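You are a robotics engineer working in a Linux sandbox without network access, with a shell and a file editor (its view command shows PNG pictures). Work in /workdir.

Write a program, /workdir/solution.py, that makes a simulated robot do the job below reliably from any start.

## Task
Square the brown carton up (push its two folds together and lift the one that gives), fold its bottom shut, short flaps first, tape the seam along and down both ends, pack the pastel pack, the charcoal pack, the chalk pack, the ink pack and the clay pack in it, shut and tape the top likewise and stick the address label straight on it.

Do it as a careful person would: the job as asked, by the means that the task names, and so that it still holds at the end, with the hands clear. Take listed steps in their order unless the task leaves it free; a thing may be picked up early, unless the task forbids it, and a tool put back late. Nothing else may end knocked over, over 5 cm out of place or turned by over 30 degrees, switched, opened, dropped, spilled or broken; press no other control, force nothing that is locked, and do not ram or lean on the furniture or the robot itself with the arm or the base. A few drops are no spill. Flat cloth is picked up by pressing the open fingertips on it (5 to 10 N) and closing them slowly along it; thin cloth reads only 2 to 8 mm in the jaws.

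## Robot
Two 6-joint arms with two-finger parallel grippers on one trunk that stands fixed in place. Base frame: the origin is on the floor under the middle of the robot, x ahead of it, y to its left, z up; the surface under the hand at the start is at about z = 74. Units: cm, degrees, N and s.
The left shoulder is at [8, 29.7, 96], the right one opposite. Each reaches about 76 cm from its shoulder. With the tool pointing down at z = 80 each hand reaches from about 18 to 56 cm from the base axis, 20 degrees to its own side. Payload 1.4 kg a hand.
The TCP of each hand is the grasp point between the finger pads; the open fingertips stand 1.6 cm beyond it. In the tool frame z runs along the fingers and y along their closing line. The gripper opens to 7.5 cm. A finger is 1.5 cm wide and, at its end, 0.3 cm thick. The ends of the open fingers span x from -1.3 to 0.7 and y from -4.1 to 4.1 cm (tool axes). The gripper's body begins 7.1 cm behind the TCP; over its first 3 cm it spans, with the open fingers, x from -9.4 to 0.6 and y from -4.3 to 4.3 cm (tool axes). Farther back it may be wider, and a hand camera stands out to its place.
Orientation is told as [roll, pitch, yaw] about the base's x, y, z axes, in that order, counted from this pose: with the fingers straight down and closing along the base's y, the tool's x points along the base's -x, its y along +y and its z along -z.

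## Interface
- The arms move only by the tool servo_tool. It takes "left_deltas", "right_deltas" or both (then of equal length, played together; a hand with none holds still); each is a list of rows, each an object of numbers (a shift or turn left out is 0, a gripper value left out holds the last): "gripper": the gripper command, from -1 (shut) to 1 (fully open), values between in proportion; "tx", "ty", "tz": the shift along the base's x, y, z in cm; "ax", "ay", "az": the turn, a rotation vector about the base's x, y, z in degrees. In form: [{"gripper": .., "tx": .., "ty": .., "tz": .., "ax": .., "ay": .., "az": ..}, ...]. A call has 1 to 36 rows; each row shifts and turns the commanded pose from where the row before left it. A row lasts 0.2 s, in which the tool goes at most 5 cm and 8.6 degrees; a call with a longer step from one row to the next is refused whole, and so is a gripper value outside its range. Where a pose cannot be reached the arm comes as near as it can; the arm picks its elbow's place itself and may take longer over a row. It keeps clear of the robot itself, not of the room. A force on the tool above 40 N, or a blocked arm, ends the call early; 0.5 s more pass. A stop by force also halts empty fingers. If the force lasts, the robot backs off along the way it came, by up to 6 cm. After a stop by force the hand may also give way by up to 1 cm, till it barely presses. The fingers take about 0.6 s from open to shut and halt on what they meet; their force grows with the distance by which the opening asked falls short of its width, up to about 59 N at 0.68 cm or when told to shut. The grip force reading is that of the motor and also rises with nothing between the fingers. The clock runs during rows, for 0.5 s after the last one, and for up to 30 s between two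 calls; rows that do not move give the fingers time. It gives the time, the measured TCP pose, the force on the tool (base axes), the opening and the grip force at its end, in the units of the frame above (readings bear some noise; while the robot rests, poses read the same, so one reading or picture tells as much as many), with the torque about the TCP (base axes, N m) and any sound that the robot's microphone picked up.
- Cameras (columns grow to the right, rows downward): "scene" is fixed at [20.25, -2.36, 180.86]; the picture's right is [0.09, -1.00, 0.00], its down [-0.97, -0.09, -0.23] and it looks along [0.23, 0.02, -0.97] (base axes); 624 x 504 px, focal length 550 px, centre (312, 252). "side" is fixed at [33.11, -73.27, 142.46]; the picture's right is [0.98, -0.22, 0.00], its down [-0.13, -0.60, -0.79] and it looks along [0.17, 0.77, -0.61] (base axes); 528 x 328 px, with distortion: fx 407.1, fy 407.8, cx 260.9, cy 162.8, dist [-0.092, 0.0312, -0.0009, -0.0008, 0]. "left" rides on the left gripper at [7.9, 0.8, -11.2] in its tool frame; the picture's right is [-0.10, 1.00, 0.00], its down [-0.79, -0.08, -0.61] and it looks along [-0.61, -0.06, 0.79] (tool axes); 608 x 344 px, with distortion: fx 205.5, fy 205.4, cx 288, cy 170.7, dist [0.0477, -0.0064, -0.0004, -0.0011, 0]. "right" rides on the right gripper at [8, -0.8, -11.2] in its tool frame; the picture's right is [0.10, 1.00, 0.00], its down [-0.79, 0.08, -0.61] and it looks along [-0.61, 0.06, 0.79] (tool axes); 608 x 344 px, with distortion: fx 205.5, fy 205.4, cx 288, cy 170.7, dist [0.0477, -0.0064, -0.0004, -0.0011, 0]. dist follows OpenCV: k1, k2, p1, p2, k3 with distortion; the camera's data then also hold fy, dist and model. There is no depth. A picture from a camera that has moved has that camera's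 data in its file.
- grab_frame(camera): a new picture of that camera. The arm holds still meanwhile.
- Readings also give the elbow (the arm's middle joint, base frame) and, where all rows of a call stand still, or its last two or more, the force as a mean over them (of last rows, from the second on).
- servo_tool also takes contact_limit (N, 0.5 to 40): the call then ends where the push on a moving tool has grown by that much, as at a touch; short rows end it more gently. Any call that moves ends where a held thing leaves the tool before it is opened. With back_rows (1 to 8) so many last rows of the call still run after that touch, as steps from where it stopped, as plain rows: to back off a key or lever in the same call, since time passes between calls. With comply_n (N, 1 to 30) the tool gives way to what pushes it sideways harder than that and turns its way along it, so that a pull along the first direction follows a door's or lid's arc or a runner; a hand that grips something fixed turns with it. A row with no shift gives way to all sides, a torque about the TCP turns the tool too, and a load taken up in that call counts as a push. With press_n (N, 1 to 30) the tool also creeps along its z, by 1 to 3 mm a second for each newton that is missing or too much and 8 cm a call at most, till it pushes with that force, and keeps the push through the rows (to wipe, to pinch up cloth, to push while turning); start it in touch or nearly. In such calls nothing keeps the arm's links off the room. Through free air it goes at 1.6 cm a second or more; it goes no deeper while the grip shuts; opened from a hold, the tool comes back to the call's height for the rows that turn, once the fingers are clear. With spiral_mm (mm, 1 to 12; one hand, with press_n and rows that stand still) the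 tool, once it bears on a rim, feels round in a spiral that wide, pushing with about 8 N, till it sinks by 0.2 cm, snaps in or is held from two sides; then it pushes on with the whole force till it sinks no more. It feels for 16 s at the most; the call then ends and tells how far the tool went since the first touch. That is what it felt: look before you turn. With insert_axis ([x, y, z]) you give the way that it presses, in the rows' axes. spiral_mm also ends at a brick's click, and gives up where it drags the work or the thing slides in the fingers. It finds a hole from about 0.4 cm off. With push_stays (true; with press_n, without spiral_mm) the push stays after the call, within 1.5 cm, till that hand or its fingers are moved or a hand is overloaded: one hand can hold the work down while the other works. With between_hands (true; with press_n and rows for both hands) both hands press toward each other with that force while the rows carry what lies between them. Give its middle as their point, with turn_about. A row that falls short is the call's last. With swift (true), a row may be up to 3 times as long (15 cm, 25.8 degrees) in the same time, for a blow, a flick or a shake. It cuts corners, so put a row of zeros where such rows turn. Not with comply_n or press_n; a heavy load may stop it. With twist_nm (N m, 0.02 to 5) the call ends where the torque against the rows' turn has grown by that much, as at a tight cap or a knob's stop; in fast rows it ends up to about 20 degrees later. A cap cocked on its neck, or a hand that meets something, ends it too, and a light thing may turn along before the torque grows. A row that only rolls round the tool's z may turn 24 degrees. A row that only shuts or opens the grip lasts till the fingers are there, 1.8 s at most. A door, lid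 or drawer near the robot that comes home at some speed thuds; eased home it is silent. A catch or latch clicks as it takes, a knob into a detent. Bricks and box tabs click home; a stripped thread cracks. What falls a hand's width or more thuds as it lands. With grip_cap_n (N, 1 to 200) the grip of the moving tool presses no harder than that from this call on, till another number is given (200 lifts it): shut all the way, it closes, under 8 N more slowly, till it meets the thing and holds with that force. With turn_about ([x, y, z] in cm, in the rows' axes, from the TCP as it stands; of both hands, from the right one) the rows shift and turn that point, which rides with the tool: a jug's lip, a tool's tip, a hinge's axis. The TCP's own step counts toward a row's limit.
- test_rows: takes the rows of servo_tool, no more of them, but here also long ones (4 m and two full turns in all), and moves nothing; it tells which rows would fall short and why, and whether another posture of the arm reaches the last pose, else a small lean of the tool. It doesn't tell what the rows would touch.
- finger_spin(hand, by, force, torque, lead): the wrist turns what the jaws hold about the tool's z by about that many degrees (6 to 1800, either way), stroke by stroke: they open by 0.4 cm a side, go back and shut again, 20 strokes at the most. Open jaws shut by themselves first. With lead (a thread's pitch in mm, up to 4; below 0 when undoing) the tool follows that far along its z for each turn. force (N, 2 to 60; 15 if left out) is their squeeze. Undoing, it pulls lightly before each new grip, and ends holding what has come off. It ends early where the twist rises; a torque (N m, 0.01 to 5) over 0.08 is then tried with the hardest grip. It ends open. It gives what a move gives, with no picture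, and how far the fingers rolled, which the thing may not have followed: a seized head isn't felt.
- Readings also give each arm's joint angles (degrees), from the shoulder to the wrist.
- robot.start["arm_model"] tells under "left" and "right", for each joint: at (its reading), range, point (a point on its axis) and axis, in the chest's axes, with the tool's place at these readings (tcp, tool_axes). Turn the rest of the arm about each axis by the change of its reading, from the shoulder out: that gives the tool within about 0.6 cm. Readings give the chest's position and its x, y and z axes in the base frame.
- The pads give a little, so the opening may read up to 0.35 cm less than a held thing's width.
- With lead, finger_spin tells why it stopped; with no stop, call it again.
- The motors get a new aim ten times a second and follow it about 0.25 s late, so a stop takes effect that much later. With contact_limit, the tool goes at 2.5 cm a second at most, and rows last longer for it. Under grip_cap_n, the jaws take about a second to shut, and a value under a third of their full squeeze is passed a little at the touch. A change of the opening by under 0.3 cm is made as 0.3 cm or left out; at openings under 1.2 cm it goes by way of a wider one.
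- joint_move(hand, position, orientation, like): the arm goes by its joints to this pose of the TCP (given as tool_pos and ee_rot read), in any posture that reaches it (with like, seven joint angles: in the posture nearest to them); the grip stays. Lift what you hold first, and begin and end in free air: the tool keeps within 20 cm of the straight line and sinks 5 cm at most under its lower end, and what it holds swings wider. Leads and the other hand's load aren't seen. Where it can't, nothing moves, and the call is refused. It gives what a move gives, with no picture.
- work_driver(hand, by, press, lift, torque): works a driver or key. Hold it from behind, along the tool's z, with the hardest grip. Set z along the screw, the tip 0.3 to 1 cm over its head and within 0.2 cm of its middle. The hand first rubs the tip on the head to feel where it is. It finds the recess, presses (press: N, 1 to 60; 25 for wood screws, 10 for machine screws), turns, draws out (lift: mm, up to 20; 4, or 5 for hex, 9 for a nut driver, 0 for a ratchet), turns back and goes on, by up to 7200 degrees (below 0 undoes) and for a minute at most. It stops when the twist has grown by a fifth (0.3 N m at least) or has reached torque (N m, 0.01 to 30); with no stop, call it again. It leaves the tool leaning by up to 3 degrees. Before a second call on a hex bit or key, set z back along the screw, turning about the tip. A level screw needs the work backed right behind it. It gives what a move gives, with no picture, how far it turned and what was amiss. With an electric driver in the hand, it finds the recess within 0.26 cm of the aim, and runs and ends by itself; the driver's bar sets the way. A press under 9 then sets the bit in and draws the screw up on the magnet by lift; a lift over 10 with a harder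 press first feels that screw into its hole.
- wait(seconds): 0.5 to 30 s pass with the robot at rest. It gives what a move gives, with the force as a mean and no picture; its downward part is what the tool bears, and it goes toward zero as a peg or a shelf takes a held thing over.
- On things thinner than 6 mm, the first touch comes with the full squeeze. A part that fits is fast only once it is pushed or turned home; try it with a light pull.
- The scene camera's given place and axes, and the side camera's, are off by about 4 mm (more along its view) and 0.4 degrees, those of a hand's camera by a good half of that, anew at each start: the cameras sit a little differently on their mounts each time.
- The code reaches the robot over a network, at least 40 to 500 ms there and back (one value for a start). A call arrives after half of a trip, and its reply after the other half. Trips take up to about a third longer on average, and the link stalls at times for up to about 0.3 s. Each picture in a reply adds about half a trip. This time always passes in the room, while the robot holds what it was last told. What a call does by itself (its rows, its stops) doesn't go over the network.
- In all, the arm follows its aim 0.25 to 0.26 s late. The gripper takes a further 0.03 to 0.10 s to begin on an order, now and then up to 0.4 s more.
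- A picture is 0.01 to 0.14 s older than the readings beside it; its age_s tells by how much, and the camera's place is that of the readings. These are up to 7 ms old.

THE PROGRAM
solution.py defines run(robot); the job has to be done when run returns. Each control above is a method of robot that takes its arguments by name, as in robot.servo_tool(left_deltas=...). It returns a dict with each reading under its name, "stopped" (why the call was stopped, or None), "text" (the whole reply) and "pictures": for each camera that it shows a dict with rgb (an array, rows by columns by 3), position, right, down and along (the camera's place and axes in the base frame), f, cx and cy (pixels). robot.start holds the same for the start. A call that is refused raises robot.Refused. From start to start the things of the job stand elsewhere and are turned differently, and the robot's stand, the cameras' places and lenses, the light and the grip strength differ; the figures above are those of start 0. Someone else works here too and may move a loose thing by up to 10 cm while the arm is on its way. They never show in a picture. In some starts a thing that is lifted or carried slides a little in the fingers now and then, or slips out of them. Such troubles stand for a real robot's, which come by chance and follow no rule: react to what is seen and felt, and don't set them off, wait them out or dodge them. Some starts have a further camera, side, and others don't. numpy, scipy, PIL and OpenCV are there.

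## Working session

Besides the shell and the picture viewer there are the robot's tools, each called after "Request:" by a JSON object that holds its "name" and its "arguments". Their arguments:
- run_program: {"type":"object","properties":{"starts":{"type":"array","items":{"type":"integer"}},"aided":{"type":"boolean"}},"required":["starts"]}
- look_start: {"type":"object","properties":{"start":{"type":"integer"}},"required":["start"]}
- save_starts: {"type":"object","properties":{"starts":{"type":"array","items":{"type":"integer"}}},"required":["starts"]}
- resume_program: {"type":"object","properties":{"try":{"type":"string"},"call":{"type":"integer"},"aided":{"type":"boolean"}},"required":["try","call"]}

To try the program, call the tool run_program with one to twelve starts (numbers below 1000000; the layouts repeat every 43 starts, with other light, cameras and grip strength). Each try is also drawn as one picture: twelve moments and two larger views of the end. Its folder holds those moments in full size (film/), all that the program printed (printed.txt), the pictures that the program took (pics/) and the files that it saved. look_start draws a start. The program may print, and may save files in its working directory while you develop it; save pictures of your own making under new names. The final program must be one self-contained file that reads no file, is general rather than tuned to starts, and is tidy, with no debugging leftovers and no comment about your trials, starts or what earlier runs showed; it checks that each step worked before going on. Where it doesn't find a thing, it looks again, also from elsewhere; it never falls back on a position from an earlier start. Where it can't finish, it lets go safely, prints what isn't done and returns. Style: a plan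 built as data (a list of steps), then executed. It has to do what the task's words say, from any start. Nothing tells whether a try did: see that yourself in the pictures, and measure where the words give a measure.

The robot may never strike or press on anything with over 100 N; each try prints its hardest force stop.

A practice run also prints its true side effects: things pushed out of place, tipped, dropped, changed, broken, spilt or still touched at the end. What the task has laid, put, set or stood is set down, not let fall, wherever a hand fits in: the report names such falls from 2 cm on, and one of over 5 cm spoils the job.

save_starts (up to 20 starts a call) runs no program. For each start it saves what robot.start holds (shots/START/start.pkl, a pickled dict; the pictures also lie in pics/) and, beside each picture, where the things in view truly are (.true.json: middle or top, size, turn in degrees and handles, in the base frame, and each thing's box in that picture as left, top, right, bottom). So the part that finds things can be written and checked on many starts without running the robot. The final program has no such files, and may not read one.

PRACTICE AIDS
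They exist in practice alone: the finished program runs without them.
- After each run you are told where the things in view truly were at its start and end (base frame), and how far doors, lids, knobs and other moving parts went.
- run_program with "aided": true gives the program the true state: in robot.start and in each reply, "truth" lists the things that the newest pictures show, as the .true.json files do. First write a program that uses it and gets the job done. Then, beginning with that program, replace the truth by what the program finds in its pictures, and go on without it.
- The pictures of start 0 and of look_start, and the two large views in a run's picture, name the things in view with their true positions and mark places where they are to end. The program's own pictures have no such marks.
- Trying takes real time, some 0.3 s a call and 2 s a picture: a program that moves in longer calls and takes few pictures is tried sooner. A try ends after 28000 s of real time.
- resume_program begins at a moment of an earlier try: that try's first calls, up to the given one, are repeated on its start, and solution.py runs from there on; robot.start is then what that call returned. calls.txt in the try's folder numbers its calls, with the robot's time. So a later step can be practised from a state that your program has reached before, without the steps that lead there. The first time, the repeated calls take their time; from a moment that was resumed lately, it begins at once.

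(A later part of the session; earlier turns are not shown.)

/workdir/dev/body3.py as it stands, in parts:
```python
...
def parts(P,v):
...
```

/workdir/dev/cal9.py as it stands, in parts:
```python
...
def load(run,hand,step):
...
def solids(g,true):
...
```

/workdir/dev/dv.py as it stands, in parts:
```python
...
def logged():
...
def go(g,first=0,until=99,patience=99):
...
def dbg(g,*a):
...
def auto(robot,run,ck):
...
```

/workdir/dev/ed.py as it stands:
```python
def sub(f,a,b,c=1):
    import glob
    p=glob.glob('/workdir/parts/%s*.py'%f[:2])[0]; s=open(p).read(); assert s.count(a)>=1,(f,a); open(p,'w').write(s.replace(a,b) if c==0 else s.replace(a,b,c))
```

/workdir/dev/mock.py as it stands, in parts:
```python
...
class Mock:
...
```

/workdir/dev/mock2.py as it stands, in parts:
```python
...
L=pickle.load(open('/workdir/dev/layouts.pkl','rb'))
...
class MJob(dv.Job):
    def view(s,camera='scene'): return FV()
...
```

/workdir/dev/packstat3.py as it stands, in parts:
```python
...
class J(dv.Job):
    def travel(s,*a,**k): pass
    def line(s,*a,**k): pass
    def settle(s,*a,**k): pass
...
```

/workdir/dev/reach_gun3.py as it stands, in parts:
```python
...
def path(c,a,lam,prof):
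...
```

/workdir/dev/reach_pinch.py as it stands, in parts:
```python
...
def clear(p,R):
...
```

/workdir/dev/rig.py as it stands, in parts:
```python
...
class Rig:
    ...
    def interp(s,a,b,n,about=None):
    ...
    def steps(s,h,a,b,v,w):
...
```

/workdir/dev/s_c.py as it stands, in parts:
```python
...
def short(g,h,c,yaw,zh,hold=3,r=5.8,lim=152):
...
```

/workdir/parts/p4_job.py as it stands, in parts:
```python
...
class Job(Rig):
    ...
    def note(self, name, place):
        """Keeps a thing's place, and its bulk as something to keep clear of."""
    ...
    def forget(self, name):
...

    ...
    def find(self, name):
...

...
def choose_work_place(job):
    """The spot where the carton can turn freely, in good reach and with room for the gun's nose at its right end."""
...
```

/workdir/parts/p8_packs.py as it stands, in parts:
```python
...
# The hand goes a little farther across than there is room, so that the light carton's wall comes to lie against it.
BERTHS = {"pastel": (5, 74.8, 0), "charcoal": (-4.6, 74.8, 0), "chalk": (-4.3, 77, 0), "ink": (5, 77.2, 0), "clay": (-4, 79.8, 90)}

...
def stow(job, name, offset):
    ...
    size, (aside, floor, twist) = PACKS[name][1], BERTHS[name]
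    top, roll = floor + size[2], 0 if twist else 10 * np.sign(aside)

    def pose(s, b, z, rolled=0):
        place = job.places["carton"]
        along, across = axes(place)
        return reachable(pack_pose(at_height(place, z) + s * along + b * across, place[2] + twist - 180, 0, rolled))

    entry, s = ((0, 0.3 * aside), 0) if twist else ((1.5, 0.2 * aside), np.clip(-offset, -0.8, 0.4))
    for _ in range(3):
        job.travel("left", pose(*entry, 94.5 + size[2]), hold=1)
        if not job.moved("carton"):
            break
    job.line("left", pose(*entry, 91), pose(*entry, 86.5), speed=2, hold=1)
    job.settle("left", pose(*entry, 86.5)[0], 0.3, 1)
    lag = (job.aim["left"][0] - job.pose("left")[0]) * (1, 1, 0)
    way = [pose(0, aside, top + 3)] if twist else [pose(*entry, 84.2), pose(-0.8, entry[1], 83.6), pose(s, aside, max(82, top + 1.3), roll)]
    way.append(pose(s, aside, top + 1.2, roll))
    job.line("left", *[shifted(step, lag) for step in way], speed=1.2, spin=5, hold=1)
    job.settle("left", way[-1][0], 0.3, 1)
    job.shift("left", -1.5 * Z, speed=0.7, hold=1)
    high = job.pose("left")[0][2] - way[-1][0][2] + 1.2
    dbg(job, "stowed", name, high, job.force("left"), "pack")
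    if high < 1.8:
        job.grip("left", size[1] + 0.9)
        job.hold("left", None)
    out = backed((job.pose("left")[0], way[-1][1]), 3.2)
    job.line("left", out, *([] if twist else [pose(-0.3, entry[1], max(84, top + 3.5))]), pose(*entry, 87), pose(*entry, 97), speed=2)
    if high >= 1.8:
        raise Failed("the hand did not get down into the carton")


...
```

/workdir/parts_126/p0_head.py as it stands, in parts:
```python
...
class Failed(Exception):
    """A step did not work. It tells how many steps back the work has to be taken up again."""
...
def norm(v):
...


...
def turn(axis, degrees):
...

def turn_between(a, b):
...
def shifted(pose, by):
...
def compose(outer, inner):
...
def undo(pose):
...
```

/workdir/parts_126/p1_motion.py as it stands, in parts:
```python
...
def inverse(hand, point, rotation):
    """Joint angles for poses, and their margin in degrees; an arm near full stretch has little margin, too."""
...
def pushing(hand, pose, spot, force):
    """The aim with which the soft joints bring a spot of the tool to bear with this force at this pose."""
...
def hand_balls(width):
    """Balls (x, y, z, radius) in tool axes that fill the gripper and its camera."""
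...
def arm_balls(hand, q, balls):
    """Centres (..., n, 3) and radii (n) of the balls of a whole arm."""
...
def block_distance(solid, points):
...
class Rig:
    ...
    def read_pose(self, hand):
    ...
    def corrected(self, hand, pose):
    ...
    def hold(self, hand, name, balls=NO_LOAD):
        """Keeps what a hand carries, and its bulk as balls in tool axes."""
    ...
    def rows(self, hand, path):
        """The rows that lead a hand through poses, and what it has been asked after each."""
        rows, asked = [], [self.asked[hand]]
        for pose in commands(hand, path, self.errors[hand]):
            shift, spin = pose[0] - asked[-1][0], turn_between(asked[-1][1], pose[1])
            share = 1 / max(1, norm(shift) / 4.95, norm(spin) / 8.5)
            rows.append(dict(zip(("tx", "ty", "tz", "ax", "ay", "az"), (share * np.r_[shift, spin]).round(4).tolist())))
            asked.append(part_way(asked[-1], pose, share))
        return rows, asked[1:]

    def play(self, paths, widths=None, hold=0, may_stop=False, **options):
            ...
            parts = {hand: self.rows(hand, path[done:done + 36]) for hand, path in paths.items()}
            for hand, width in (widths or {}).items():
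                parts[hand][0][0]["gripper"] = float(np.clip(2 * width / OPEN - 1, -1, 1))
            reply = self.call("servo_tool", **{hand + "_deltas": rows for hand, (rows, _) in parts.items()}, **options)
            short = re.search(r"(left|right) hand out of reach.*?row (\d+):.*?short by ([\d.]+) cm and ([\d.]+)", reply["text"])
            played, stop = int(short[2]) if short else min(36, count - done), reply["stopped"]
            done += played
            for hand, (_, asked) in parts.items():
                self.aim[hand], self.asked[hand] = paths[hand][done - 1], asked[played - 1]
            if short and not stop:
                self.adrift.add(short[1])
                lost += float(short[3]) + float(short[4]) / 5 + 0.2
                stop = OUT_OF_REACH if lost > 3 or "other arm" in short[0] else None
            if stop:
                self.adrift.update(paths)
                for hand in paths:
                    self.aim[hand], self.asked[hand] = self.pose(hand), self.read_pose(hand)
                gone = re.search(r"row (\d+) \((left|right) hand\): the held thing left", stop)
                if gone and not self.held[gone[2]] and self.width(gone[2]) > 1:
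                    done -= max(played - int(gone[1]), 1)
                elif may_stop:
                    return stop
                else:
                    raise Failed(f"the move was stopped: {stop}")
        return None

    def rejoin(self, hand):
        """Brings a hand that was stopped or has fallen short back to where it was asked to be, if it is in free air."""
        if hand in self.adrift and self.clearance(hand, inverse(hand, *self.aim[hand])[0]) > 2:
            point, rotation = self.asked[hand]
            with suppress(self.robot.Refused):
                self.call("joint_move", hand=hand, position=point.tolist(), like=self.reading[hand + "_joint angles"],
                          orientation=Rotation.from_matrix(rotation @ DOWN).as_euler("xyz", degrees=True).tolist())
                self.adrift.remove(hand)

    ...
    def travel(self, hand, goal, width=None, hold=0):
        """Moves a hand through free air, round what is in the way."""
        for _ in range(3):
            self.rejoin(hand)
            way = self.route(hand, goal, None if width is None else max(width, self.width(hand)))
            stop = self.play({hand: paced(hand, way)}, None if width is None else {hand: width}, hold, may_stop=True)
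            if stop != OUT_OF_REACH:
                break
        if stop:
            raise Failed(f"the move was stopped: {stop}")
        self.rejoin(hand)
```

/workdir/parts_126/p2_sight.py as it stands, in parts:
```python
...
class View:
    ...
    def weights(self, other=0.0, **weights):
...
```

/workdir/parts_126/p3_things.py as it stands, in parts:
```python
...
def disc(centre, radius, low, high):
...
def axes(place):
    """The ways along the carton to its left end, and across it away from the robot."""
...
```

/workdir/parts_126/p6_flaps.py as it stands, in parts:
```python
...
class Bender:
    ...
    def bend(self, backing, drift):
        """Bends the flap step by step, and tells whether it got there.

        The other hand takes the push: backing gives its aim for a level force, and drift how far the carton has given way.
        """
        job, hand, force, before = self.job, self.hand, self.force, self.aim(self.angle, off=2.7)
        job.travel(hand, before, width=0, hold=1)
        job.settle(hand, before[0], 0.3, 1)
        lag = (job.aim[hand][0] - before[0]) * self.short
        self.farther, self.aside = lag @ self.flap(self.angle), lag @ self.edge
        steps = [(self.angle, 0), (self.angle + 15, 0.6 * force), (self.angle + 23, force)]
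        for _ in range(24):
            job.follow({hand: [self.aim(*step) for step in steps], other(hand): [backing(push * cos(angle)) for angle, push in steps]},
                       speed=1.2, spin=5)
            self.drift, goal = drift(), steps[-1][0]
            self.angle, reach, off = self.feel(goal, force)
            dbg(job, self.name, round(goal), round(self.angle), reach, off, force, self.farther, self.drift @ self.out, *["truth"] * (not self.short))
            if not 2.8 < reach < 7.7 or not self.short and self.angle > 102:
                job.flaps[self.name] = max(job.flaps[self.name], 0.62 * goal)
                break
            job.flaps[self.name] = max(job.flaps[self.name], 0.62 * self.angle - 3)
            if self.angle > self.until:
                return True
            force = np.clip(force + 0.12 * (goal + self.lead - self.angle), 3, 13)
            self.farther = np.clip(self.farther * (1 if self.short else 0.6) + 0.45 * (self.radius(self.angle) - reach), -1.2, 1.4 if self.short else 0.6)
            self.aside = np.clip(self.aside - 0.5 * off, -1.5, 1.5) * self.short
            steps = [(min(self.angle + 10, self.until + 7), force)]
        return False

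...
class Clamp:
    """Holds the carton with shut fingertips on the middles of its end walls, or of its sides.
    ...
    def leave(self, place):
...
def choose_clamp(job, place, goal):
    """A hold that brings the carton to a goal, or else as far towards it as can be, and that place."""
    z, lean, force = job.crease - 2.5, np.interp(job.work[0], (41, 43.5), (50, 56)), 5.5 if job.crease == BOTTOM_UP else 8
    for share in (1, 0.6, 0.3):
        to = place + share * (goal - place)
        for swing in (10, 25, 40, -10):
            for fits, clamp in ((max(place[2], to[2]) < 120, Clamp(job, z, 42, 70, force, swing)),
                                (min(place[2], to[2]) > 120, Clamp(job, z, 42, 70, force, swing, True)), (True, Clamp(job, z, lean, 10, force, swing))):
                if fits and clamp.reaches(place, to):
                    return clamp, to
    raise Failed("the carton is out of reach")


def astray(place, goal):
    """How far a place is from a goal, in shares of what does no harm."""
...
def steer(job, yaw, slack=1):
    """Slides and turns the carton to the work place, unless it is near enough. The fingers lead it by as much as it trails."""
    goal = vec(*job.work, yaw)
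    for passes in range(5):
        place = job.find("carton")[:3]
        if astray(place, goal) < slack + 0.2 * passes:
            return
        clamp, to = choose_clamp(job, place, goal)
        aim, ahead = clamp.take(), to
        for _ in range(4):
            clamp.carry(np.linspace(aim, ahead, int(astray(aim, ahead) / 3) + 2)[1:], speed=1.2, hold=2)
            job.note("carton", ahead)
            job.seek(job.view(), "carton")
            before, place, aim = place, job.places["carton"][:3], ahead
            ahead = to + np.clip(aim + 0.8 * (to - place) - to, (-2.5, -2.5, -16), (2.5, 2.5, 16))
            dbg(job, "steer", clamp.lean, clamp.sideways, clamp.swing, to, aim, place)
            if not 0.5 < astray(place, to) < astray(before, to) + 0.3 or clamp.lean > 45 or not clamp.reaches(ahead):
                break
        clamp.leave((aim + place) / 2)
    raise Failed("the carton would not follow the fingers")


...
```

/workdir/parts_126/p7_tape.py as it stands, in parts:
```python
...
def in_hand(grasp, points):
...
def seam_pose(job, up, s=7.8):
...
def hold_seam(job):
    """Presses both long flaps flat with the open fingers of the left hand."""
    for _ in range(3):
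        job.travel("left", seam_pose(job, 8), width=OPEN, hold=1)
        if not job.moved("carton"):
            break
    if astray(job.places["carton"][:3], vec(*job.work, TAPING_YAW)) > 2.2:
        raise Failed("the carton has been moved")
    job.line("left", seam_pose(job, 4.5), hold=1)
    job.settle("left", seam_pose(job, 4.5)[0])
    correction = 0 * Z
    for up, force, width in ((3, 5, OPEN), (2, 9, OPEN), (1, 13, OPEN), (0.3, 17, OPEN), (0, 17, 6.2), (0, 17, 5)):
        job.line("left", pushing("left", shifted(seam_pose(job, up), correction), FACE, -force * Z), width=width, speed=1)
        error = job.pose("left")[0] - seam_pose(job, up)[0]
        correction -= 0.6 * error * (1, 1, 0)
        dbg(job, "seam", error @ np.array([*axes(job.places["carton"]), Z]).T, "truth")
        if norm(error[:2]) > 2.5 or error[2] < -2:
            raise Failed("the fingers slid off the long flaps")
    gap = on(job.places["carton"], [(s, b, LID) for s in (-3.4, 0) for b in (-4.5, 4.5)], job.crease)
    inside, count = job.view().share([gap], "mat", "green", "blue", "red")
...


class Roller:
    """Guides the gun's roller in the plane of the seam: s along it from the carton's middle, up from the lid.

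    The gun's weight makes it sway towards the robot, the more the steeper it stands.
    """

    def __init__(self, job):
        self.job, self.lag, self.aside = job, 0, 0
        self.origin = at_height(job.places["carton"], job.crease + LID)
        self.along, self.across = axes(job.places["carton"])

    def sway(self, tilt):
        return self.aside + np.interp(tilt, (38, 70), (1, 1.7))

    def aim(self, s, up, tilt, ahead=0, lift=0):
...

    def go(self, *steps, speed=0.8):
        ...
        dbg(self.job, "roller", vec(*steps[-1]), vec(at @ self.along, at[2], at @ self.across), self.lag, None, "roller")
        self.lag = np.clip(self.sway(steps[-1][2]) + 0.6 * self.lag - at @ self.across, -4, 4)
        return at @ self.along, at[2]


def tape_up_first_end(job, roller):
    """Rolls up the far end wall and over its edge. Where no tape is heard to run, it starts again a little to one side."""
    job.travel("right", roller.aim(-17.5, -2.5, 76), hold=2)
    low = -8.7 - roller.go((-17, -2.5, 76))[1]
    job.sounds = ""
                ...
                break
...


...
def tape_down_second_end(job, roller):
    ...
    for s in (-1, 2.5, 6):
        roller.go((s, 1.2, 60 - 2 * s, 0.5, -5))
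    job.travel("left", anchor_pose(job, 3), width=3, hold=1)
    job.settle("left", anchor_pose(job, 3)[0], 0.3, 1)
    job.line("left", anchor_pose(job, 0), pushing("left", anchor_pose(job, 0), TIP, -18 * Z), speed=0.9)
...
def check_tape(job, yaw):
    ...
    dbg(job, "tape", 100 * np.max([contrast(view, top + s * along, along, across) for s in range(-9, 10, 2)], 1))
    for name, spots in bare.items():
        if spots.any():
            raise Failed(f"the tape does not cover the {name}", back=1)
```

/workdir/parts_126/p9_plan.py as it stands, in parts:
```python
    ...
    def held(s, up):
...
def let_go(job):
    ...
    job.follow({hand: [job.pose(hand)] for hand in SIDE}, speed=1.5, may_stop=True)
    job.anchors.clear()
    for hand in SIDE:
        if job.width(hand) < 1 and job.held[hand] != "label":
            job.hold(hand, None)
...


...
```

```bash
cd /workdir/dev; cat > /tmp/e1.py <<'EOF'
from ed import sub
# F: command bookkeeping
sub('p1','''            if short and not stop:
                self.adrift.add(short[1])
                lost += float(short[3]) + float(short[4]) / 5 + 0.2
                stop = OUT_OF_REACH if lost > 3 or "other arm" in short[0] else None
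            if stop:
                self.adrift.update(paths)
                for hand in paths:
                    self.aim[hand], self.asked[hand] = self.pose(hand), self.read_pose(hand)
                gone''','''            if stop:
                self.take_up(*paths)
            elif short:
                hand, lost = short[1], lost + float(short[3]) + float(short[4]) / 5 + 0.2
                self.adrift.add(hand)
                if lost > 3 or "other arm" in short[0]:
                    stop, self.asked[hand] = OUT_OF_REACH, parts[hand][1][played - 1]
                    self.aim[hand] = self.corrected(hand, self.asked[hand])
            if stop:
                gone''')
sub('p1','''self.aim[hand], self.asked[hand] = paths[hand][done - 1], asked[played - 1]''','''self.aim[hand], self.asked[hand] = paths[hand][done - 1], asked[played]''')
sub('p1','''        """The rows that lead a hand through poses, and what it has been asked after each."""''','''        """The rows that lead a hand through poses, and what it has been asked after none, one and more of them."""''')
sub('p1','''        return rows, asked[1:]''','''        return rows, asked''')
sub('p1','''    def rejoin(self, hand):''','''    def take_up(self, *hands):
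        """Goes on from where the hands are read to be."""
        for hand in hands:
            self.aim[hand], self.asked[hand] = self.pose(hand), self.read_pose(hand)
            self.adrift.add(hand)

    def strayed(self, hand):
        """Whether a hand is farther from what it was asked than its load explains."""
        (point, rotation), asked = self.read_pose(hand), self.asked[hand]
        return max(norm(point - asked[0]), norm(turn_between(rotation, asked[1])) / 2.5) > (6 if self.held[hand] == "gun" else 2.5)

    def rejoin(self, hand):''')
sub('p1','''        for _ in range(3):
            self.rejoin(hand)
            way''','''        for _ in range(3):
            if self.strayed(hand):
                dbg(self, "STRAYED", hand, self.read_pose(hand)[0] - self.asked[hand][0], turn_between(self.asked[hand][1], self.read_pose(hand)[1]))
                self.take_up(hand)
            self.rejoin(hand)
            way''')
sub('p1','''            if stop != OUT_OF_REACH:
                break''','''            if stop != OUT_OF_REACH and (stop or not self.strayed(hand)):
                break''')
sub('p9','''    job.anchors.clear()
''','''    job.anchors.clear()
    job.adrift.update(SIDE)
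''')
# A
sub('p7','''class Roller:
    """Guides the gun's roller in the plane of the seam: s along it from the carton's middle, up from the lid.

    The gun's weight makes it sway towards the robot, the more the steeper it stands.
    """

    def __init__(self, job):
        self.job, self.lag, self.aside = job, 0, 0
''','''def find_held_gun(view, gun, along, across):
    """How far across the roller is seen from where a pose of the gun puts it."""
    def placed(values, points):
        return gun[0] + gun[1] @ ROLL + values[0] * along + values[1] * across + (points - ROLL) @ (turn(along, values[2]) @ gun[1]).T

    hub, roll, roller = disc(ROLL, 3.6, 2.5, 2.6), disc(ROLL, 5.3, -2.4, 2.4), disc(ROLLER, 1.2, 2.4, 2.6)
    layers = [(lambda values: [placed(values, hub)], view.weights(-1, red=1)),
              (lambda values: [placed(values, roll)], view.weights(red=0.5, orange=1, yellow=1, mat=-1)),
              (lambda values: [placed(values, roller)], view.weights(-1, dark=1, grey=0.5, orange=0))]
    best = view.fit(layers, [(s, b, 0) for s in (-2, 0, 2) for b in (-2, 0, 2)], (1, 1, 3), lambda values: 2 * values[2] ** 2)
    red, count = view.share([placed(best, hub)], "red")
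    return (placed(best, ROLLER) - placed(0 * best, ROLLER)) @ across if red > 0.8 and count > 100 else None


class Roller:
    """Guides the gun's roller in the plane of the seam: s along it from the carton's middle, up from the lid.

    The gun's weight makes it sway towards the robot, the more the steeper it stands.
    """

    def __init__(self, job):
        self.job, self.lag, self.aside, self.offset = job, 0, 0, -0.7
''')
sub('p7','''        return self.aside + np.interp(tilt, (38, 70), (1, 1.7))
''','''        return self.aside + np.interp(tilt, (45, 76), (0.3, 0.8)) - self.offset

    def sight(self, trust):
        """Looks how far to the side the gun hangs in the hand, and tells whether it was seen."""
        seen = find_held_gun(self.job.view(), compose(self.job.pose("right"), undo(REVERSED)), self.along, self.across)
        dbg(self.job, "sight", seen, self.offset)
        if seen is not None:
            self.offset += trust * (np.clip(seen, -3.5, 2) - self.offset)
        return seen is not None
''')
sub('p7','''        self.lag = np.clip(self.sway(steps[-1][2]) + 0.6 * self.lag - at @ self.across, -4, 4)
''','''        if abs(at @ self.along - steps[-1][0]) < 2:
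            self.lag = np.clip(self.sway(steps[-1][2]) + 0.6 * self.lag - at @ self.across, -4, 4)
''')
sub('p7','''    job.travel("right", roller.aim(-17.5, -2.5, 76), hold=2)
    low''','''    job.travel("right", roller.aim(-17, 6, 45), hold=2)
    if not roller.sight(1) and not roller.sight(1):
        raise Failed("the gun is not seen in the hand")
    roller.go((-17.5, 3, 60), (-17.5, -2.5, 76), speed=2)
    low''')
sub('p7','''        roller.go((s, 1.2, 60 - 2 * s, 0.5, -5))
''','''        roller.go((s, 1.2, 60 - 2 * s, 0.5, -5))
        roller.sight(0.4)
''')
# B
sub('p7','''    correction = 0 * Z
    for up, force, width in ((3, 5, OPEN), (2, 9, OPEN), (1, 13, OPEN), (0.3, 17, OPEN), (0, 17, 6.2), (0, 17, 5)):
        job.line("left", pushing("left", shifted(seam_pose(job, up), correction), FACE, -force * Z), width=width, speed=1)''',
'''    correction, force = 0 * Z, 10 if job.flaps["near"] == 90 else 17
    for up, share, width in ((3, 0.3, OPEN), (2, 0.55, OPEN), (1, 0.77, OPEN), (0.3, 1, OPEN), (0, 1, 6.2), (0, 1, 5)):
        job.line("left", pushing("left", shifted(seam_pose(job, up), correction), FACE, -share * force * Z), width=width, speed=1)''')
sub('p7','''        if norm(error[:2]) > 2.5 or error[2] < -2:''','''        if norm(error[:2]) > 3 or up + error[2] < -1.5:''')
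sub('p7','''    for name, spots in bare.items():
''','''    if bare["seam"].sum() > 6:
        job.flaps.update(near=53, far=53)
    for name, spots in bare.items():
''')
# C
sub('p6','''    for share in (1, 0.6, 0.3):
        to = place + share * (goal - place)
        for swing in (10, 25, 40, -10):
            for fits, clamp in ((max(place[2], to[2]) < 120, Clamp(job, z, 42, 70, force, swing)),
                                (min(place[2], to[2]) > 120, Clamp(job, z, 42, 70, force, swing, True)), (True, Clamp(job, z, lean, 10, force, swing))):''',
'''    way = vec(*goal[:2], max(goal[2], 112) if place[2] > 120 else goal[2]) - place
    outward = vec(*-3 * axes(place)[0][:2], np.clip(way[2], -10, 10))
    for to in place + np.array([way, way + (2, -0.5, 0), 0.6 * way, 0.3 * way, outward]):
        for swing in (10, 25, 40, -10):
            for fits, clamp in ((max(place[2], to[2]) < 120, Clamp(job, z, 42, 70, force, swing)),
                                (min(place[2], to[2]) > 120 and to[2] > place[2] - 12, Clamp(job, z, 42, 70, force, swing, True)),
                                (True, Clamp(job, z, lean, 10, force, swing))):''')
sub('p6','''    for passes in range(5):
        place = job.find("carton")[:3]
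        if astray(place, goal) < slack + 0.2 * passes:
            return
        clamp''','''    for passes in range(7):
        place = job.find("carton")[:3]
        if astray(place, goal) < slack + 0.15 * passes:
            return
        if passes == 6:
            raise Failed("the carton would not follow the fingers")
        clamp''')
sub('p6','''        clamp.leave((aim + place) / 2)
    raise Failed("the carton would not follow the fingers")
''','''        clamp.leave((aim + place) / 2)
''')
# E + stall
sub('p6','''        job, hand, force, before = self.job, self.hand, self.force, self.aim(self.angle, off=2.7)
        job.travel(hand, before, width=0, hold=1)
        job.settle(hand, before[0], 0.3, 1)
        lag = (job.aim[hand][0] - before[0]) * self.short
''','''        job, hand, force, angles = self.job, self.hand, self.force, [0] * 4
        approach = [self.aim(angle, off=2.7) for angle in np.linspace(0, self.angle, int(self.angle / 20) + 2)]
        job.travel(hand, approach[0], width=0)
        job.line(hand, *approach[1:], speed=2)
        job.settle(hand, approach[-1][0], 0.3, 1)
        lag = (job.aim[hand][0] - approach[-1][0]) * self.short
''')
sub('p6','''            if self.angle > self.until:
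                return True
''','''            angles.append(self.angle)
            if self.angle > self.until or 118 < self.angle < angles[-5] + 3:
                return True
''')
# D
sub('p8','''"chalk": (-4.3, 77, 0)''','''"chalk": (-4, 77, 90)''')
sub('p8','''np.clip(-offset, -0.8, 0.4))''','''np.clip(0.25 - offset, -0.8, 0.6))''')
sub('p8','''[pose(0, aside, top + 3)] if twist''','''[pose(0, aside, 85.2)] if twist''')
sub('p8','''*([] if twist else [pose(-0.3, entry[1], max(84, top + 3.5))]), pose''','''way[0] if twist else pose(-0.3, entry[1], max(84, top + 3.5)), pose''')
EOF
python3 /tmp/e1.py; sed -n '/def play/,/return None/p' ../parts/p1*; cat mock2.py | head -60
```

```text
    def play(self, paths, widths=None, hold=0, may_stop=False, **options):
        """Runs the hands through lists of poses, a row each. Where they may stop, it tells why they did.

        A hand goes on where it grazes the edge of its reach, and where a thing that it only pushed leaves its open fingers.
        """
        count, done, lost = max(len(path) for path in paths.values()) + hold, 0, 0
        paths = {hand: path + path[-1:] * (count - len(path)) for hand, path in paths.items()}
        while done < count:
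            parts = {hand: self.rows(hand, path[done:done + 36]) for hand, path in paths.items()}
            for hand, width in (widths or {}).items():
                parts[hand][0][0]["gripper"] = float(np.clip(2 * width / OPEN - 1, -1, 1))
            reply = self.call("servo_tool", **{hand + "_deltas": rows for hand, (rows, _) in parts.items()}, **options)
            short = re.search(r"(left|right) hand out of reach.*?row (\d+):.*?short by ([\d.]+) cm and ([\d.]+)", reply["text"])
            played, stop = int(short[2]) if short else min(36, count - done), reply["stopped"]
            done += played
            for hand, (_, asked) in parts.items():
                self.aim[hand], self.asked[hand] = paths[hand][done - 1], asked[played - 1]
            if short and not stop:
                self.adrift.add(short[1])
                lost += float(short[3]) + float(short[4]) / 5 + 0.2
                stop = OUT_OF_REACH if lost > 3 or "other arm" in short[0] else None
            if stop:
                self.adrift.update(paths)
                for hand in paths:
                    self.aim[hand], self.asked[hand] = self.pose(hand), self.read_pose(hand)
                gone = re.search(r"row (\d+) \((left|right) hand\): the held thing left", stop)
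                if gone and not self.held[gone[2]] and self.width(gone[2]) > 1:
                    done -= max(played - int(gone[1]), 1)
                elif may_stop:
                    return stop
                else:
                    raise Failed(f"the move was stopped: {stop}")
        return None
"""kinematic dry run of the whole plan on the saved layouts: least joint margin, gap to solids and to the other arm per step"""
import dv, inspect
from mock import *
L=pickle.load(open('/workdir/dev/layouts.pkl','rb'))
dv.pushing=lambda h,pose,spot,f: pose
dv.contrast=lambda *a: (float('turn_over' not in [f.function for f in inspect.stack()[1:6]]),)*2
dv.find_pack=lambda *a: None; dv.inside=lambda *a: True; dv.find_label=lambda v,z,near: None if z==LABEL_Z else near[:3].copy()
class FV:
    focal=0
    def share(s,*a): return 1,100
class MJob(dv.Job):
    def view(s,camera='scene'): return FV()
    def seek(s,view,name):
        p=s.places[name]
        if name in('tube','carton') and len(p)==3: p=np.r_[p,90]
        s.note(name,p); return True
    def seek_near(s,name): return 0
    def spot(s,h,spot):
        p=dv.Job.spot(s,h,spot); f=inspect.stack()[1].function
        if f=='feel': return p+0.3*Z*np.sign(s.crease+6-p[2])*0
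        if f=='set_creases': p=p+(1.5*Z if p[2]<TABLE+10 else -1.2*Z)
        if f=='tip' and p[2]>83: p=p-2*Y
        if f=='go' and (p-V(*s.work,0))@axes(s.places['carton'])[0]>10.5 and p[2]>s.crease: p=p-3*Z
        if f=='go' and (p-V(*s.work,0))@axes(s.places['carton'])[0]<-12 and p[2]>s.crease+1: p=p+2*axes(s.places['carton'])[0]
        return p
    def grip(s,h,width,**k):
        f=inspect.stack()[1]; s.robot.held[h]=0
        if width==0: s.robot.held[h]={'stand_up':.3,'hold_flap':.3,'take_gun':2.2,'take_label':0}.get(f.function) if f.function!='seize' else PACKS[f.frame.f_locals['name']][1][1]
        dv.Job.grip(s,h,width,**k)
    def play(s,paths,widths=None,hold=0,**k):
        fn=[f.function for f in inspect.stack()[1:7] if f.function not in('line','follow','shift','settle','grip','go','carry_ends','press','squeeze')]; fn=fn[0] if fn[0]!='travel' else fn[1]+'>'
        n=max(len(p) for p in paths.values()); Q={}
        for h in SIDE:
            P=paths.get(h,[s.aim[h]]); P=P+P[-1:]*(n-len(P)); Q[h]=inverse(h,np.array([p[0] for p in P]),np.array([p[1] for p in P]))
        W={h:(widths or {}).get(h,s.width(h)) for h in SIDE}
        B={h:arm_balls(h,Q[h][0],hand_balls(W[h])) for h in SIDE}
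        s.rec('arm',fn,(norm(B['left'][0][:,:,None]-B['right'][0][:,None])-B['left'][1][:,None]-B['right'][1]).min())
        for h in paths:
            s.rec('m'+h[0],fn,Q[h][1].min())
            for name,so in s.solids.items():
                if name in('table','carton') or name.startswith('gun') and fn in('take_gun','put_gun') or name in PACKS and fn in('seize','drag') or name=='feeder' and fn=='take_label': continue
                c,r=arm_balls(h,Q[h][0],np.vstack([hand_balls(W[h]),s.load[h]])); s.rec(name,fn,(block_distance(so,c)-r).min())
        try: return dv.Job.play(s,paths,widths,hold,**k)
        except dv.Failed:
            for h in paths: s.robot.P[h]=s.aim[h]=paths[h][-1]
            s.reading=s.robot.reply()
    def rec(s,k,fn,v):
        if v<{'arm':1.0 if fn in('nothing',) else 3.5,'ml':1,'mr':1}.get(k,0): key=fn+':'+k.rstrip(' 0126'); s.bad[key]=min(s.bad.get(key,9),round(float(v),1))
def dry(n,first=3,last=99,verbose=False):
    m=Mock(n); g=MJob(m); g.bad={}; g.front,so,P=L[n]; g.solids.update(so); g.forget('things')
    for k,p in P.items(): g.note(k,p.copy())
    g.work=dv.choose_work_place(g); g.park(*SIDE); out='%d f%.0f W%s'%(n,g.front,g.work.astype(int))
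    for i,(words,step,*args) in list(enumerate(dv.PLAN))[first:last+1]:
        g.bad={}; t=m.t
        try: step(g,*args)
        except dv.Failed as e: g.bad['FAIL']=str(e)[:50]; g.load=dict.fromkeys(SIDE,NO_LOAD)
        if step is dv.pack: g.forget(args[0])
        if verbose: print(i,words,round(m.t-t),g.bad)
        if g.bad: out+=' |%d '%i+' '.join('%s %s'%kv for kv in g.bad.items())
    print(out,'t%d'%m.t,flush=True); return gTraceback (most recent call last):
  File "/tmp/e1.py", line 1, in <module>
    from ed import sub
ModuleNotFoundError: No module named 'ed'
```

```bash
cd /workdir/dev; export OMP_NUM_THREADS=1; PYTHONPATH=. python3 /tmp/e1.py; sed -n '/def play/,/return None/p' ../parts/p1* | tail -22; sed -i 's/^dv.find_pack=lambda/dv.find_held_gun=lambda *a: -0.7; dv.find_pack=lambda/' mock2.py; tail -3 mock2.py; time python3 mock2.py 2 16 37 7 2>&1 | cut -c1-900
```

```text
            short = re.search(r"(left|right) hand out of reach.*?row (\d+):.*?short by ([\d.]+) cm and ([\d.]+)", reply["text"])
            played, stop = int(short[2]) if short else min(36, count - done), reply["stopped"]
            done += played
            for hand, (_, asked) in parts.items():
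                self.aim[hand], self.asked[hand] = paths[hand][done - 1], asked[played]
            if stop:
                self.take_up(*paths)
            elif short:
                hand, lost = short[1], lost + float(short[3]) + float(short[4]) / 5 + 0.2
                self.adrift.add(hand)
                if lost > 3 or "other arm" in short[0]:
                    stop, self.asked[hand] = OUT_OF_REACH, parts[hand][1][played - 1]
                    self.aim[hand] = self.corrected(hand, self.asked[hand])
            if stop:
                gone = re.search(r"row (\d+) \((left|right) hand\): the held thing left", stop)
                if gone and not self.held[gone[2]] and self.width(gone[2]) > 1:
                    done -= max(played - int(gone[1]), 1)
                elif may_stop:
                    return stop
                else:
                    raise Failed(f"the move was stopped: {stop}")
        return None
if __name__=='__main__':
    a=sys.argv[1:]; last=int(os.environ.get('LAST',99))
    for n in map(int,a): dry(n,last=last,verbose=len(a)==1)
2 f17 W[40  0] |12 tape_up_first_end:board -0.6 |24 tape_up_first_end:board -2.2 t1064
16 f33 W[42  0] t1132
37 f16 W[40  0] t1110
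7 f23 W[40  0] t1090
real	1m18.611s
user	1m16.695s
sys	0m1.728s
```

```bash
cd /workdir/dev; export OMP_NUM_THREADS=1; cat > /tmp/t1.py <<'EOF'
from mock2 import *
import dv
for n in (2,37,16,7):
    m=Mock(n); g=MJob(m); g.bad={}; g.front,so,P=L[n]; g.solids.update(so); g.forget('things')
    for k,p in P.items(): g.note(k,p.copy())
    g.work=dv.choose_work_place(g); g.forget('carton'); g.forget('gun')
    for k in PACKS: g.forget(k)
    print(n,g.work,{k:(v[0].round(1),v[2].round(1)) for k,v in g.solids.items() if k in('board','feeder')})
    for crease in (BOTTOM_UP,UPRIGHT):
        g.crease=crease; g.places['carton']=vec(*g.work,155,90); g.flaps=dict.fromkeys(FLAPS,90)
        g.hold("right","gun",np.c_[in_hand(REVERSED,GUN_BALLS[:,:3]),GUN_BALLS[:,3]])
        r=Roller(g); ql=inverse('left',*seam_pose(g,0))[0]; cl,rl=arm_balls('left',ql,hand_balls(5))
        out=[]
        for st in ((-17.5,-2.5,76),(-17.5,3,60),(-17,6,45),(-15,6,45),(-13,6,45),(-13,6,55),(-15,5,60),(-11,6,50),(-4.6,1.2,69)):
            q,mm=inverse('right',*r.aim(*st)); c,rr=arm_balls('right',q,np.vstack([hand_balls(2.2),g.load['right']]))
            out.append('%s m%.0f b%.1f a%.1f'%(st,mm,min((block_distance(g.solids[k],c)-rr).min() for k in('board','feeder')),(norm(c[:,None]-cl)-rr[:,None]-rl).min()))
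        print('  ',crease,' | '.join(out))
EOF
PYTHONPATH=. python3 /tmp/t1.py; sed -n '/def find_room/,$p' ../parts/p3*
```

```text
def find_room(view):
    """The table's front edge, and solids for the wall, its window sill, the board and the cloth."""
    patches = view.patches(TABLE, 40, "mat")
    if not patches:
        raise Failed("the table is not in view")
    mat = np.vstack([patch for patch in patches if abs(middle(patch)[1] - 5) < 50 and 15 < middle(patch)[0] < 95])
    front, left = np.percentile(mat[:, 0], 0.3), np.percentile(mat[:, 1], 99.8)
    lines = np.arange(0, 31, 3)
    ends = np.array([np.max(mat[abs(mat[:, 1] - y) < 1, 0], initial=55) for y in lines])
    slope = np.median([(ends[j] - ends[i]) / (lines[j] - lines[i]) for j in range(len(lines)) for i in range(j)])
    board = (np.median(ends - slope * lines), 0, -np.degrees(np.arctan(np.clip(slope, -0.3, 0.3))))
    right = max([y for y in range(-20, 0) if view.colour_at(on(board, (3.5, y, 0), TABLE)) == "mat"], default=-20)
    solids = {"wall": block((50, max(left, 40) + 6, 110), (90, 5, 60)), "sill": block((front - 37.5, max(left, 40), 98), (40, 5, 3)),
              "board": block(on(board, (5, right + 30, 95)), (5, 30, 21), turn(Z, board[2]))}
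    cloth = [patch for patch in view.patches(TABLE + 2, 25, "yellow") if middle(patch)[1] < -30]
    low, high = np.percentile(cloth[0], (0.5, 99.5), axis=0) if cloth else (vec(35, -70, 76), vec(65, -42, 76))
    solids["cloth"] = block((low + high) / 2, (high - low) / 2 + (0, 0, 3))
    return front, solids


def around(place, distance):
    return lambda spot: norm(spot - place[:2]) < distanceTraceback (most recent call last):
  File "/tmp/t1.py", line 1, in <module>
    from mock2 import *
  File "/workdir/dev/mock2.py", line 2, in <module>
    import dv, inspect
  File "/workdir/dev/dv.py", line 3, in <module>
    for _f in sorted(glob.glob('/workdir/parts/p*.py')): exec(compile(open(_f).read(),_f,'exec'),globals())
                                                         ~~~~^^^^^^^^^^^^^^^^^^^^^^^^^^^^^^^^^^^^^^^^^^^^^^
  File "/workdir/parts/p0_head.py", line 9, in <module>
    import cv2
ModuleNotFoundError: No module named 'cv2'
```

```bash
cd /workdir/dev; export OMP_NUM_THREADS=1; PYTHONPATH=.:$PYTHONPATH python3 /tmp/t1.py
```

```text
2 [40.5  0. ] {'board': (array([74.7, 23.6, 95. ]), array([ 5., 30., 21.])), 'feeder': (array([ 63.3, -25.8,  77.8]), array([6. , 6. , 3.8]))}
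   91.3 (-17.5, -2.5, 76) m16 b-0.7 a18.4 | (-17.5, 3, 60) m23 b1.8 a12.3 | (-17, 6, 45) m34 b5.1 a6.0 | (-15, 6, 45) m35 b6.9 a4.5 | (-13, 6, 45) m37 b8.8 a3.2 | (-13, 6, 55) m27 b6.8 a7.9 | (-15, 5, 60) m22 b3.9 a11.3 | (-11, 6, 50) m33 b9.7 a4.2 | (-4.6, 1.2, 69) m31 b11.9 a4.6
   83.9 (-17.5, -2.5, 76) m25 b-0.7 a18.4 | (-17.5, 3, 60) m35 b1.8 a12.3 | (-17, 6, 45) m46 b5.1 a6.0 | (-15, 6, 45) m48 b6.9 a4.5 | (-13, 6, 45) m50 b8.8 a3.2 | (-13, 6, 55) m40 b6.8 a7.9 | (-15, 5, 60) m35 b3.9 a11.3 | (-11, 6, 50) m47 b9.7 a4.2 | (-4.6, 1.2, 69) m44 b11.9 a4.6
37 [40.5  0. ] {'board': (array([66.3, 20.6, 95. ]), array([ 5., 30., 21.])), 'feeder': (array([ 60.5, -20.2,  77.8]), array([6. , 6. , 3.8]))}
   91.3 (-17.5, -2.5, 76) m16 b1.5 a18.4 | (-17.5, 3, 60) m23 b4.4 a12.3 | (-17, 6, 45) m34 b7.4 a6.0 | (-15, 6, 45) m35 b9.0 a4.5 | (-13, 6, 45) m37 b10.6 a3.2 | (-13, 6, 55) m27 b8.8 a7.9 | (-15, 5, 60) m22 b6.4 a11.3 | (-11, 6, 50) m33 b11.3 a4.2 | (-4.6, 1.2, 69) m31 b13.0 a4.6
   83.9 (-17.5, -2.5, 76) m25 b1.5 a18.4 | (-17.5, 3, 60) m35 b4.4 a12.3 | (-17, 6, 45) m46 b7.4 a6.0 | (-15, 6, 45) m48 b9.0 a4.5 | (-13, 6, 45) m50 b10.6 a3.2 | (-13, 6, 55) m40 b8.8 a7.9 | (-15, 5, 60) m35 b6.4 a11.3 | (-11, 6, 50) m47 b11.3 a4.2 | (-4.6, 1.2, 69) m44 b13.0 a4.6
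16 [42.5  0. ] {'board': (array([83.4, 21. , 95. ]), array([ 5., 30., 21.])), 'feeder': (array([ 77.1, -21. ,  77.8]), array([6. , 6. , 3.8]))}
   91.3 (-17.5, -2.5, 76) m12 b11.0 a18.4 | (-17.5, 3, 60) m20 b14.1 a12.3 | (-17, 6, 45) m31 b17.5 a5.9 | (-15, 6, 45) m33 b19.3 a4.4 | (-13, 6, 45) m34 b21.1 a3.2 | (-13, 6, 55) m24 b19.2 a7.9 | (-15, 5, 60) m19 b16.4 a11.3 | (-11, 6, 50) m31 b22.0 a4.2 | (-4.6, 1.2, 69) m28 b24.0 a4.6
   83.9 (-17.5, -2.5, 76) m21 b11.0 a18.4 | (-17.5, 3, 60) m31 b14.0 a12.3 | (-17, 6, 45) m43 b16.0 a5.9 | (-15, 6, 45) m45 b17.7 a4.4 | (-13, 6, 45) m47 b19.5 a3.2 | (-13, 6, 55) m37 b19.2 a7.9 | (-15, 5, 60) m31 b16.4 a11.3 | (-11, 6, 50) m44 b21.3 a4.2 | (-4.6, 1.2, 69) m41 b24.0 a4.6
7 [40.5  0. ] {'board': (array([77.1, 25.8, 95. ]), array([ 5., 30., 21.])), 'feeder': (array([ 65.6, -21.7,  77.8]), array([6. , 6. , 3.8]))}
   91.3 (-17.5, -2.5, 76) m16 b2.8 a18.4 | (-17.5, 3, 60) m23 b5.2 a12.3 | (-17, 6, 45) m34 b8.2 a6.0 | (-15, 6, 45) m35 b9.9 a4.5 | (-13, 6, 45) m37 b11.7 a3.2 | (-13, 6, 55) m27 b9.8 a7.9 | (-15, 5, 60) m22 b7.1 a11.3 | (-11, 6, 50) m33 b12.5 a4.2 | (-4.6, 1.2, 69) m31 b14.6 a4.6
   83.9 (-17.5, -2.5, 76) m25 b2.8 a18.4 | (-17.5, 3, 60) m35 b5.2 a12.3 | (-17, 6, 45) m46 b8.2 a6.0 | (-15, 6, 45) m48 b9.9 a4.5 | (-13, 6, 45) m50 b11.7 a3.2 | (-13, 6, 55) m40 b9.8 a7.9 | (-15, 5, 60) m35 b7.1 a11.3 | (-11, 6, 50) m47 b12.5 a4.2 | (-4.6, 1.2, 69) m44 b14.6 a4.6
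```

```bash
cd /workdir/dev; export OMP_NUM_THREADS=1; cat > /tmp/e2.py <<'EOF'
from ed import sub
sub('p7','''    roller.go((-17.5, 3, 60), (-17.5, -2.5, 76), speed=2)
    low = -8.7 - roller.go((-17, -2.5, 76))[1]''','''    roller.go((-16.5, 3, 60), (-16, -2.5, 76), speed=2)
    low = -8.7 - roller.go((-15.7, -2.5, 76))[1]''')
sub('p7','''roller.go((-16.5, -2.5, 76), (-16, low, 76))''','''roller.go((-15.7, -2.5, 76), (-15.5, low, 76))''')
EOF
PYTHONPATH=.:$PYTHONPATH python3 /tmp/e2.py; cat > ../solution.py <<'EOF'
import sys; sys.path.insert(0,'/workdir/dev')
from dv import *
def run(robot):
    with logged():
        g=auto(robot,'126',11); go(g,12,99,patience=3)
EOF
```

```text
(no output)
```

Request:
{"name": "resume_program", "arguments": {"try": "126_start2", "call": 243, "aided": true}}

```text
start 2: the program ran to its end; ended at 688 s after 176 calls; force stops 0; side effects: none; picture: runs/133_start2/film.png
truly, at the start (base frame, cm): brown carton middle [35.4, 7.2, 74.2], turned -86.0 degrees; pastel pack middle [27.0, 27.7, 75.2], turned -130.0 degrees; brown carton inside top [30.9, 7.0, 81.8], turned -86.0 degrees; charcoal pack middle [26.5, 37.1, 75.1], turned -88.0 degrees; chalk pack middle [54.3, 11.7, 75.4], turned -12.0 degrees; ink pack middle [40.9, 32.5, 76.0], turned 134.0 degrees; clay pack middle [53.9, 24.5, 75.2], turned 114.0 degrees; address label middle [60.7, -26.3, 81.5], turned -79.0 degrees; brown carton back bottom flap middle [27.4, -8.3, 75.1], turned to 0.0 degrees (shut 90.0, open 0.0); brown carton back wall middle [36.3, -7.7, 75.1], turned to 178.0 degrees (shut 90.0, open 0.0); brown carton front bottom flap middle [26.5, 6.7, 74.2], turned to 0.0 degrees (shut 90.0, open 0.0); brown carton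 right wall middle [36.5, -11.2, 74.4], turned to 2.0 degrees (shut 90.0, open 0.0); brown carton left bottom flap middle [26.7, 10.2, 74.8], turned to 0.0 degrees (shut 90.0, open 0.0); brown carton left wall middle [35.1, 10.8, 74.8], turned to 2.0 degrees (shut 90.0, open 0.0); brown carton back top flap middle [45.2, -7.2, 75.1], turned to 0.0 degrees (shut 90.0, open 0.0); brown carton left top flap middle [43.6, 11.3, 74.8], turned to 0.0 degrees (shut 90.0, open 0.0)
truly, at the end (base frame, cm): brown carton middle [44.1, 6.8, 86.6], turned 155.0 degrees; pastel pack middle [27.0, 27.7, 75.2], turned -130.0 degrees; brown carton inside top [40.8, -0.1, 91.1], turned 155.0 degrees; charcoal pack middle [26.5, 37.1, 75.1], turned -88.0 degrees; chalk pack middle [57.1, 14.4, 75.4], turned -11.0 degrees; ink pack middle [40.9, 32.5, 76.0], turned 134.0 degrees; clay pack middle [53.9, 24.5, 75.2], turned 114.0 degrees; address label middle [60.7, -26.3, 81.5], turned -79.0 degrees; brown carton right wall middle [30.6, 4.7, 86.6], turned to 88.6 degrees (shut 90.0, open 0.0); brown carton right bottom flap middle [33.9, 3.1, 90.7], turned to 99.9 degrees (shut 90.0, open 0.0); brown carton right top flap middle [30.6, 4.7, 78.2], turned to 0.4 degrees (shut 90.0, open 0.0); brown carton back bottom flap middle [38.5, -4.2, 94.0], turned to 53.5 degrees (shut 90.0, open 0.0); brown carton front bottom flap middle [42.8, 4.0, 94.0], turned to 53.5 degrees (shut 90.0, open 0.0); brown carton back wall middle [37.2, -6.9, 86.6], turned to 91.4 degrees (shut 90.0, open 0.0); red tape gun middle [35.0, -32.5, 76.9], turned 3.0 degrees; brown carton front top flap middle [44.1, 6.7, 77.8], turned to 1.1 degrees (shut 90.0, open 0.0)
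truly, parts that move: brown carton back bottom flap turns from 90 (shut) to 0 (open) degrees: 0 at the start, -1.2 to 90.7 on the way, 53.5 at the end; brown carton back wall turns from 90 (shut) to 0 (open) degrees: 178 at the start, 87.5 to 178 on the way, 91.4 at the end; brown carton front bottom flap turns from 90 (shut) to 0 (open) degrees: 0 at the start, -3 to 90.9 on the way, 53.5 at the end; brown carton right wall turns from 90 (shut) to 0 (open) degrees: 2 at the start, 2 to 92.5 on the way, 88.6 at the end; brown carton left bottom flap turns from 90 (shut) to 0 (open) degrees: 0 at the start, 0 to 168.2 on the way, 99.7 at the end; brown carton left wall turns from 90 (shut) to 0 (open) degrees: 2 at the start, 2 to 92.5 on the way, 87.4 at the end; brown carton back top flap turns from 90 (shut) to 0 (open) degrees: 0 at the start, 0 to 0.9 on the way, 0.9 at the end; brown carton left top flap turns from 90 (shut) to 0 (open) degrees: 0 at the start, 0 to 0.2 on the way, 0.2 at the end
```

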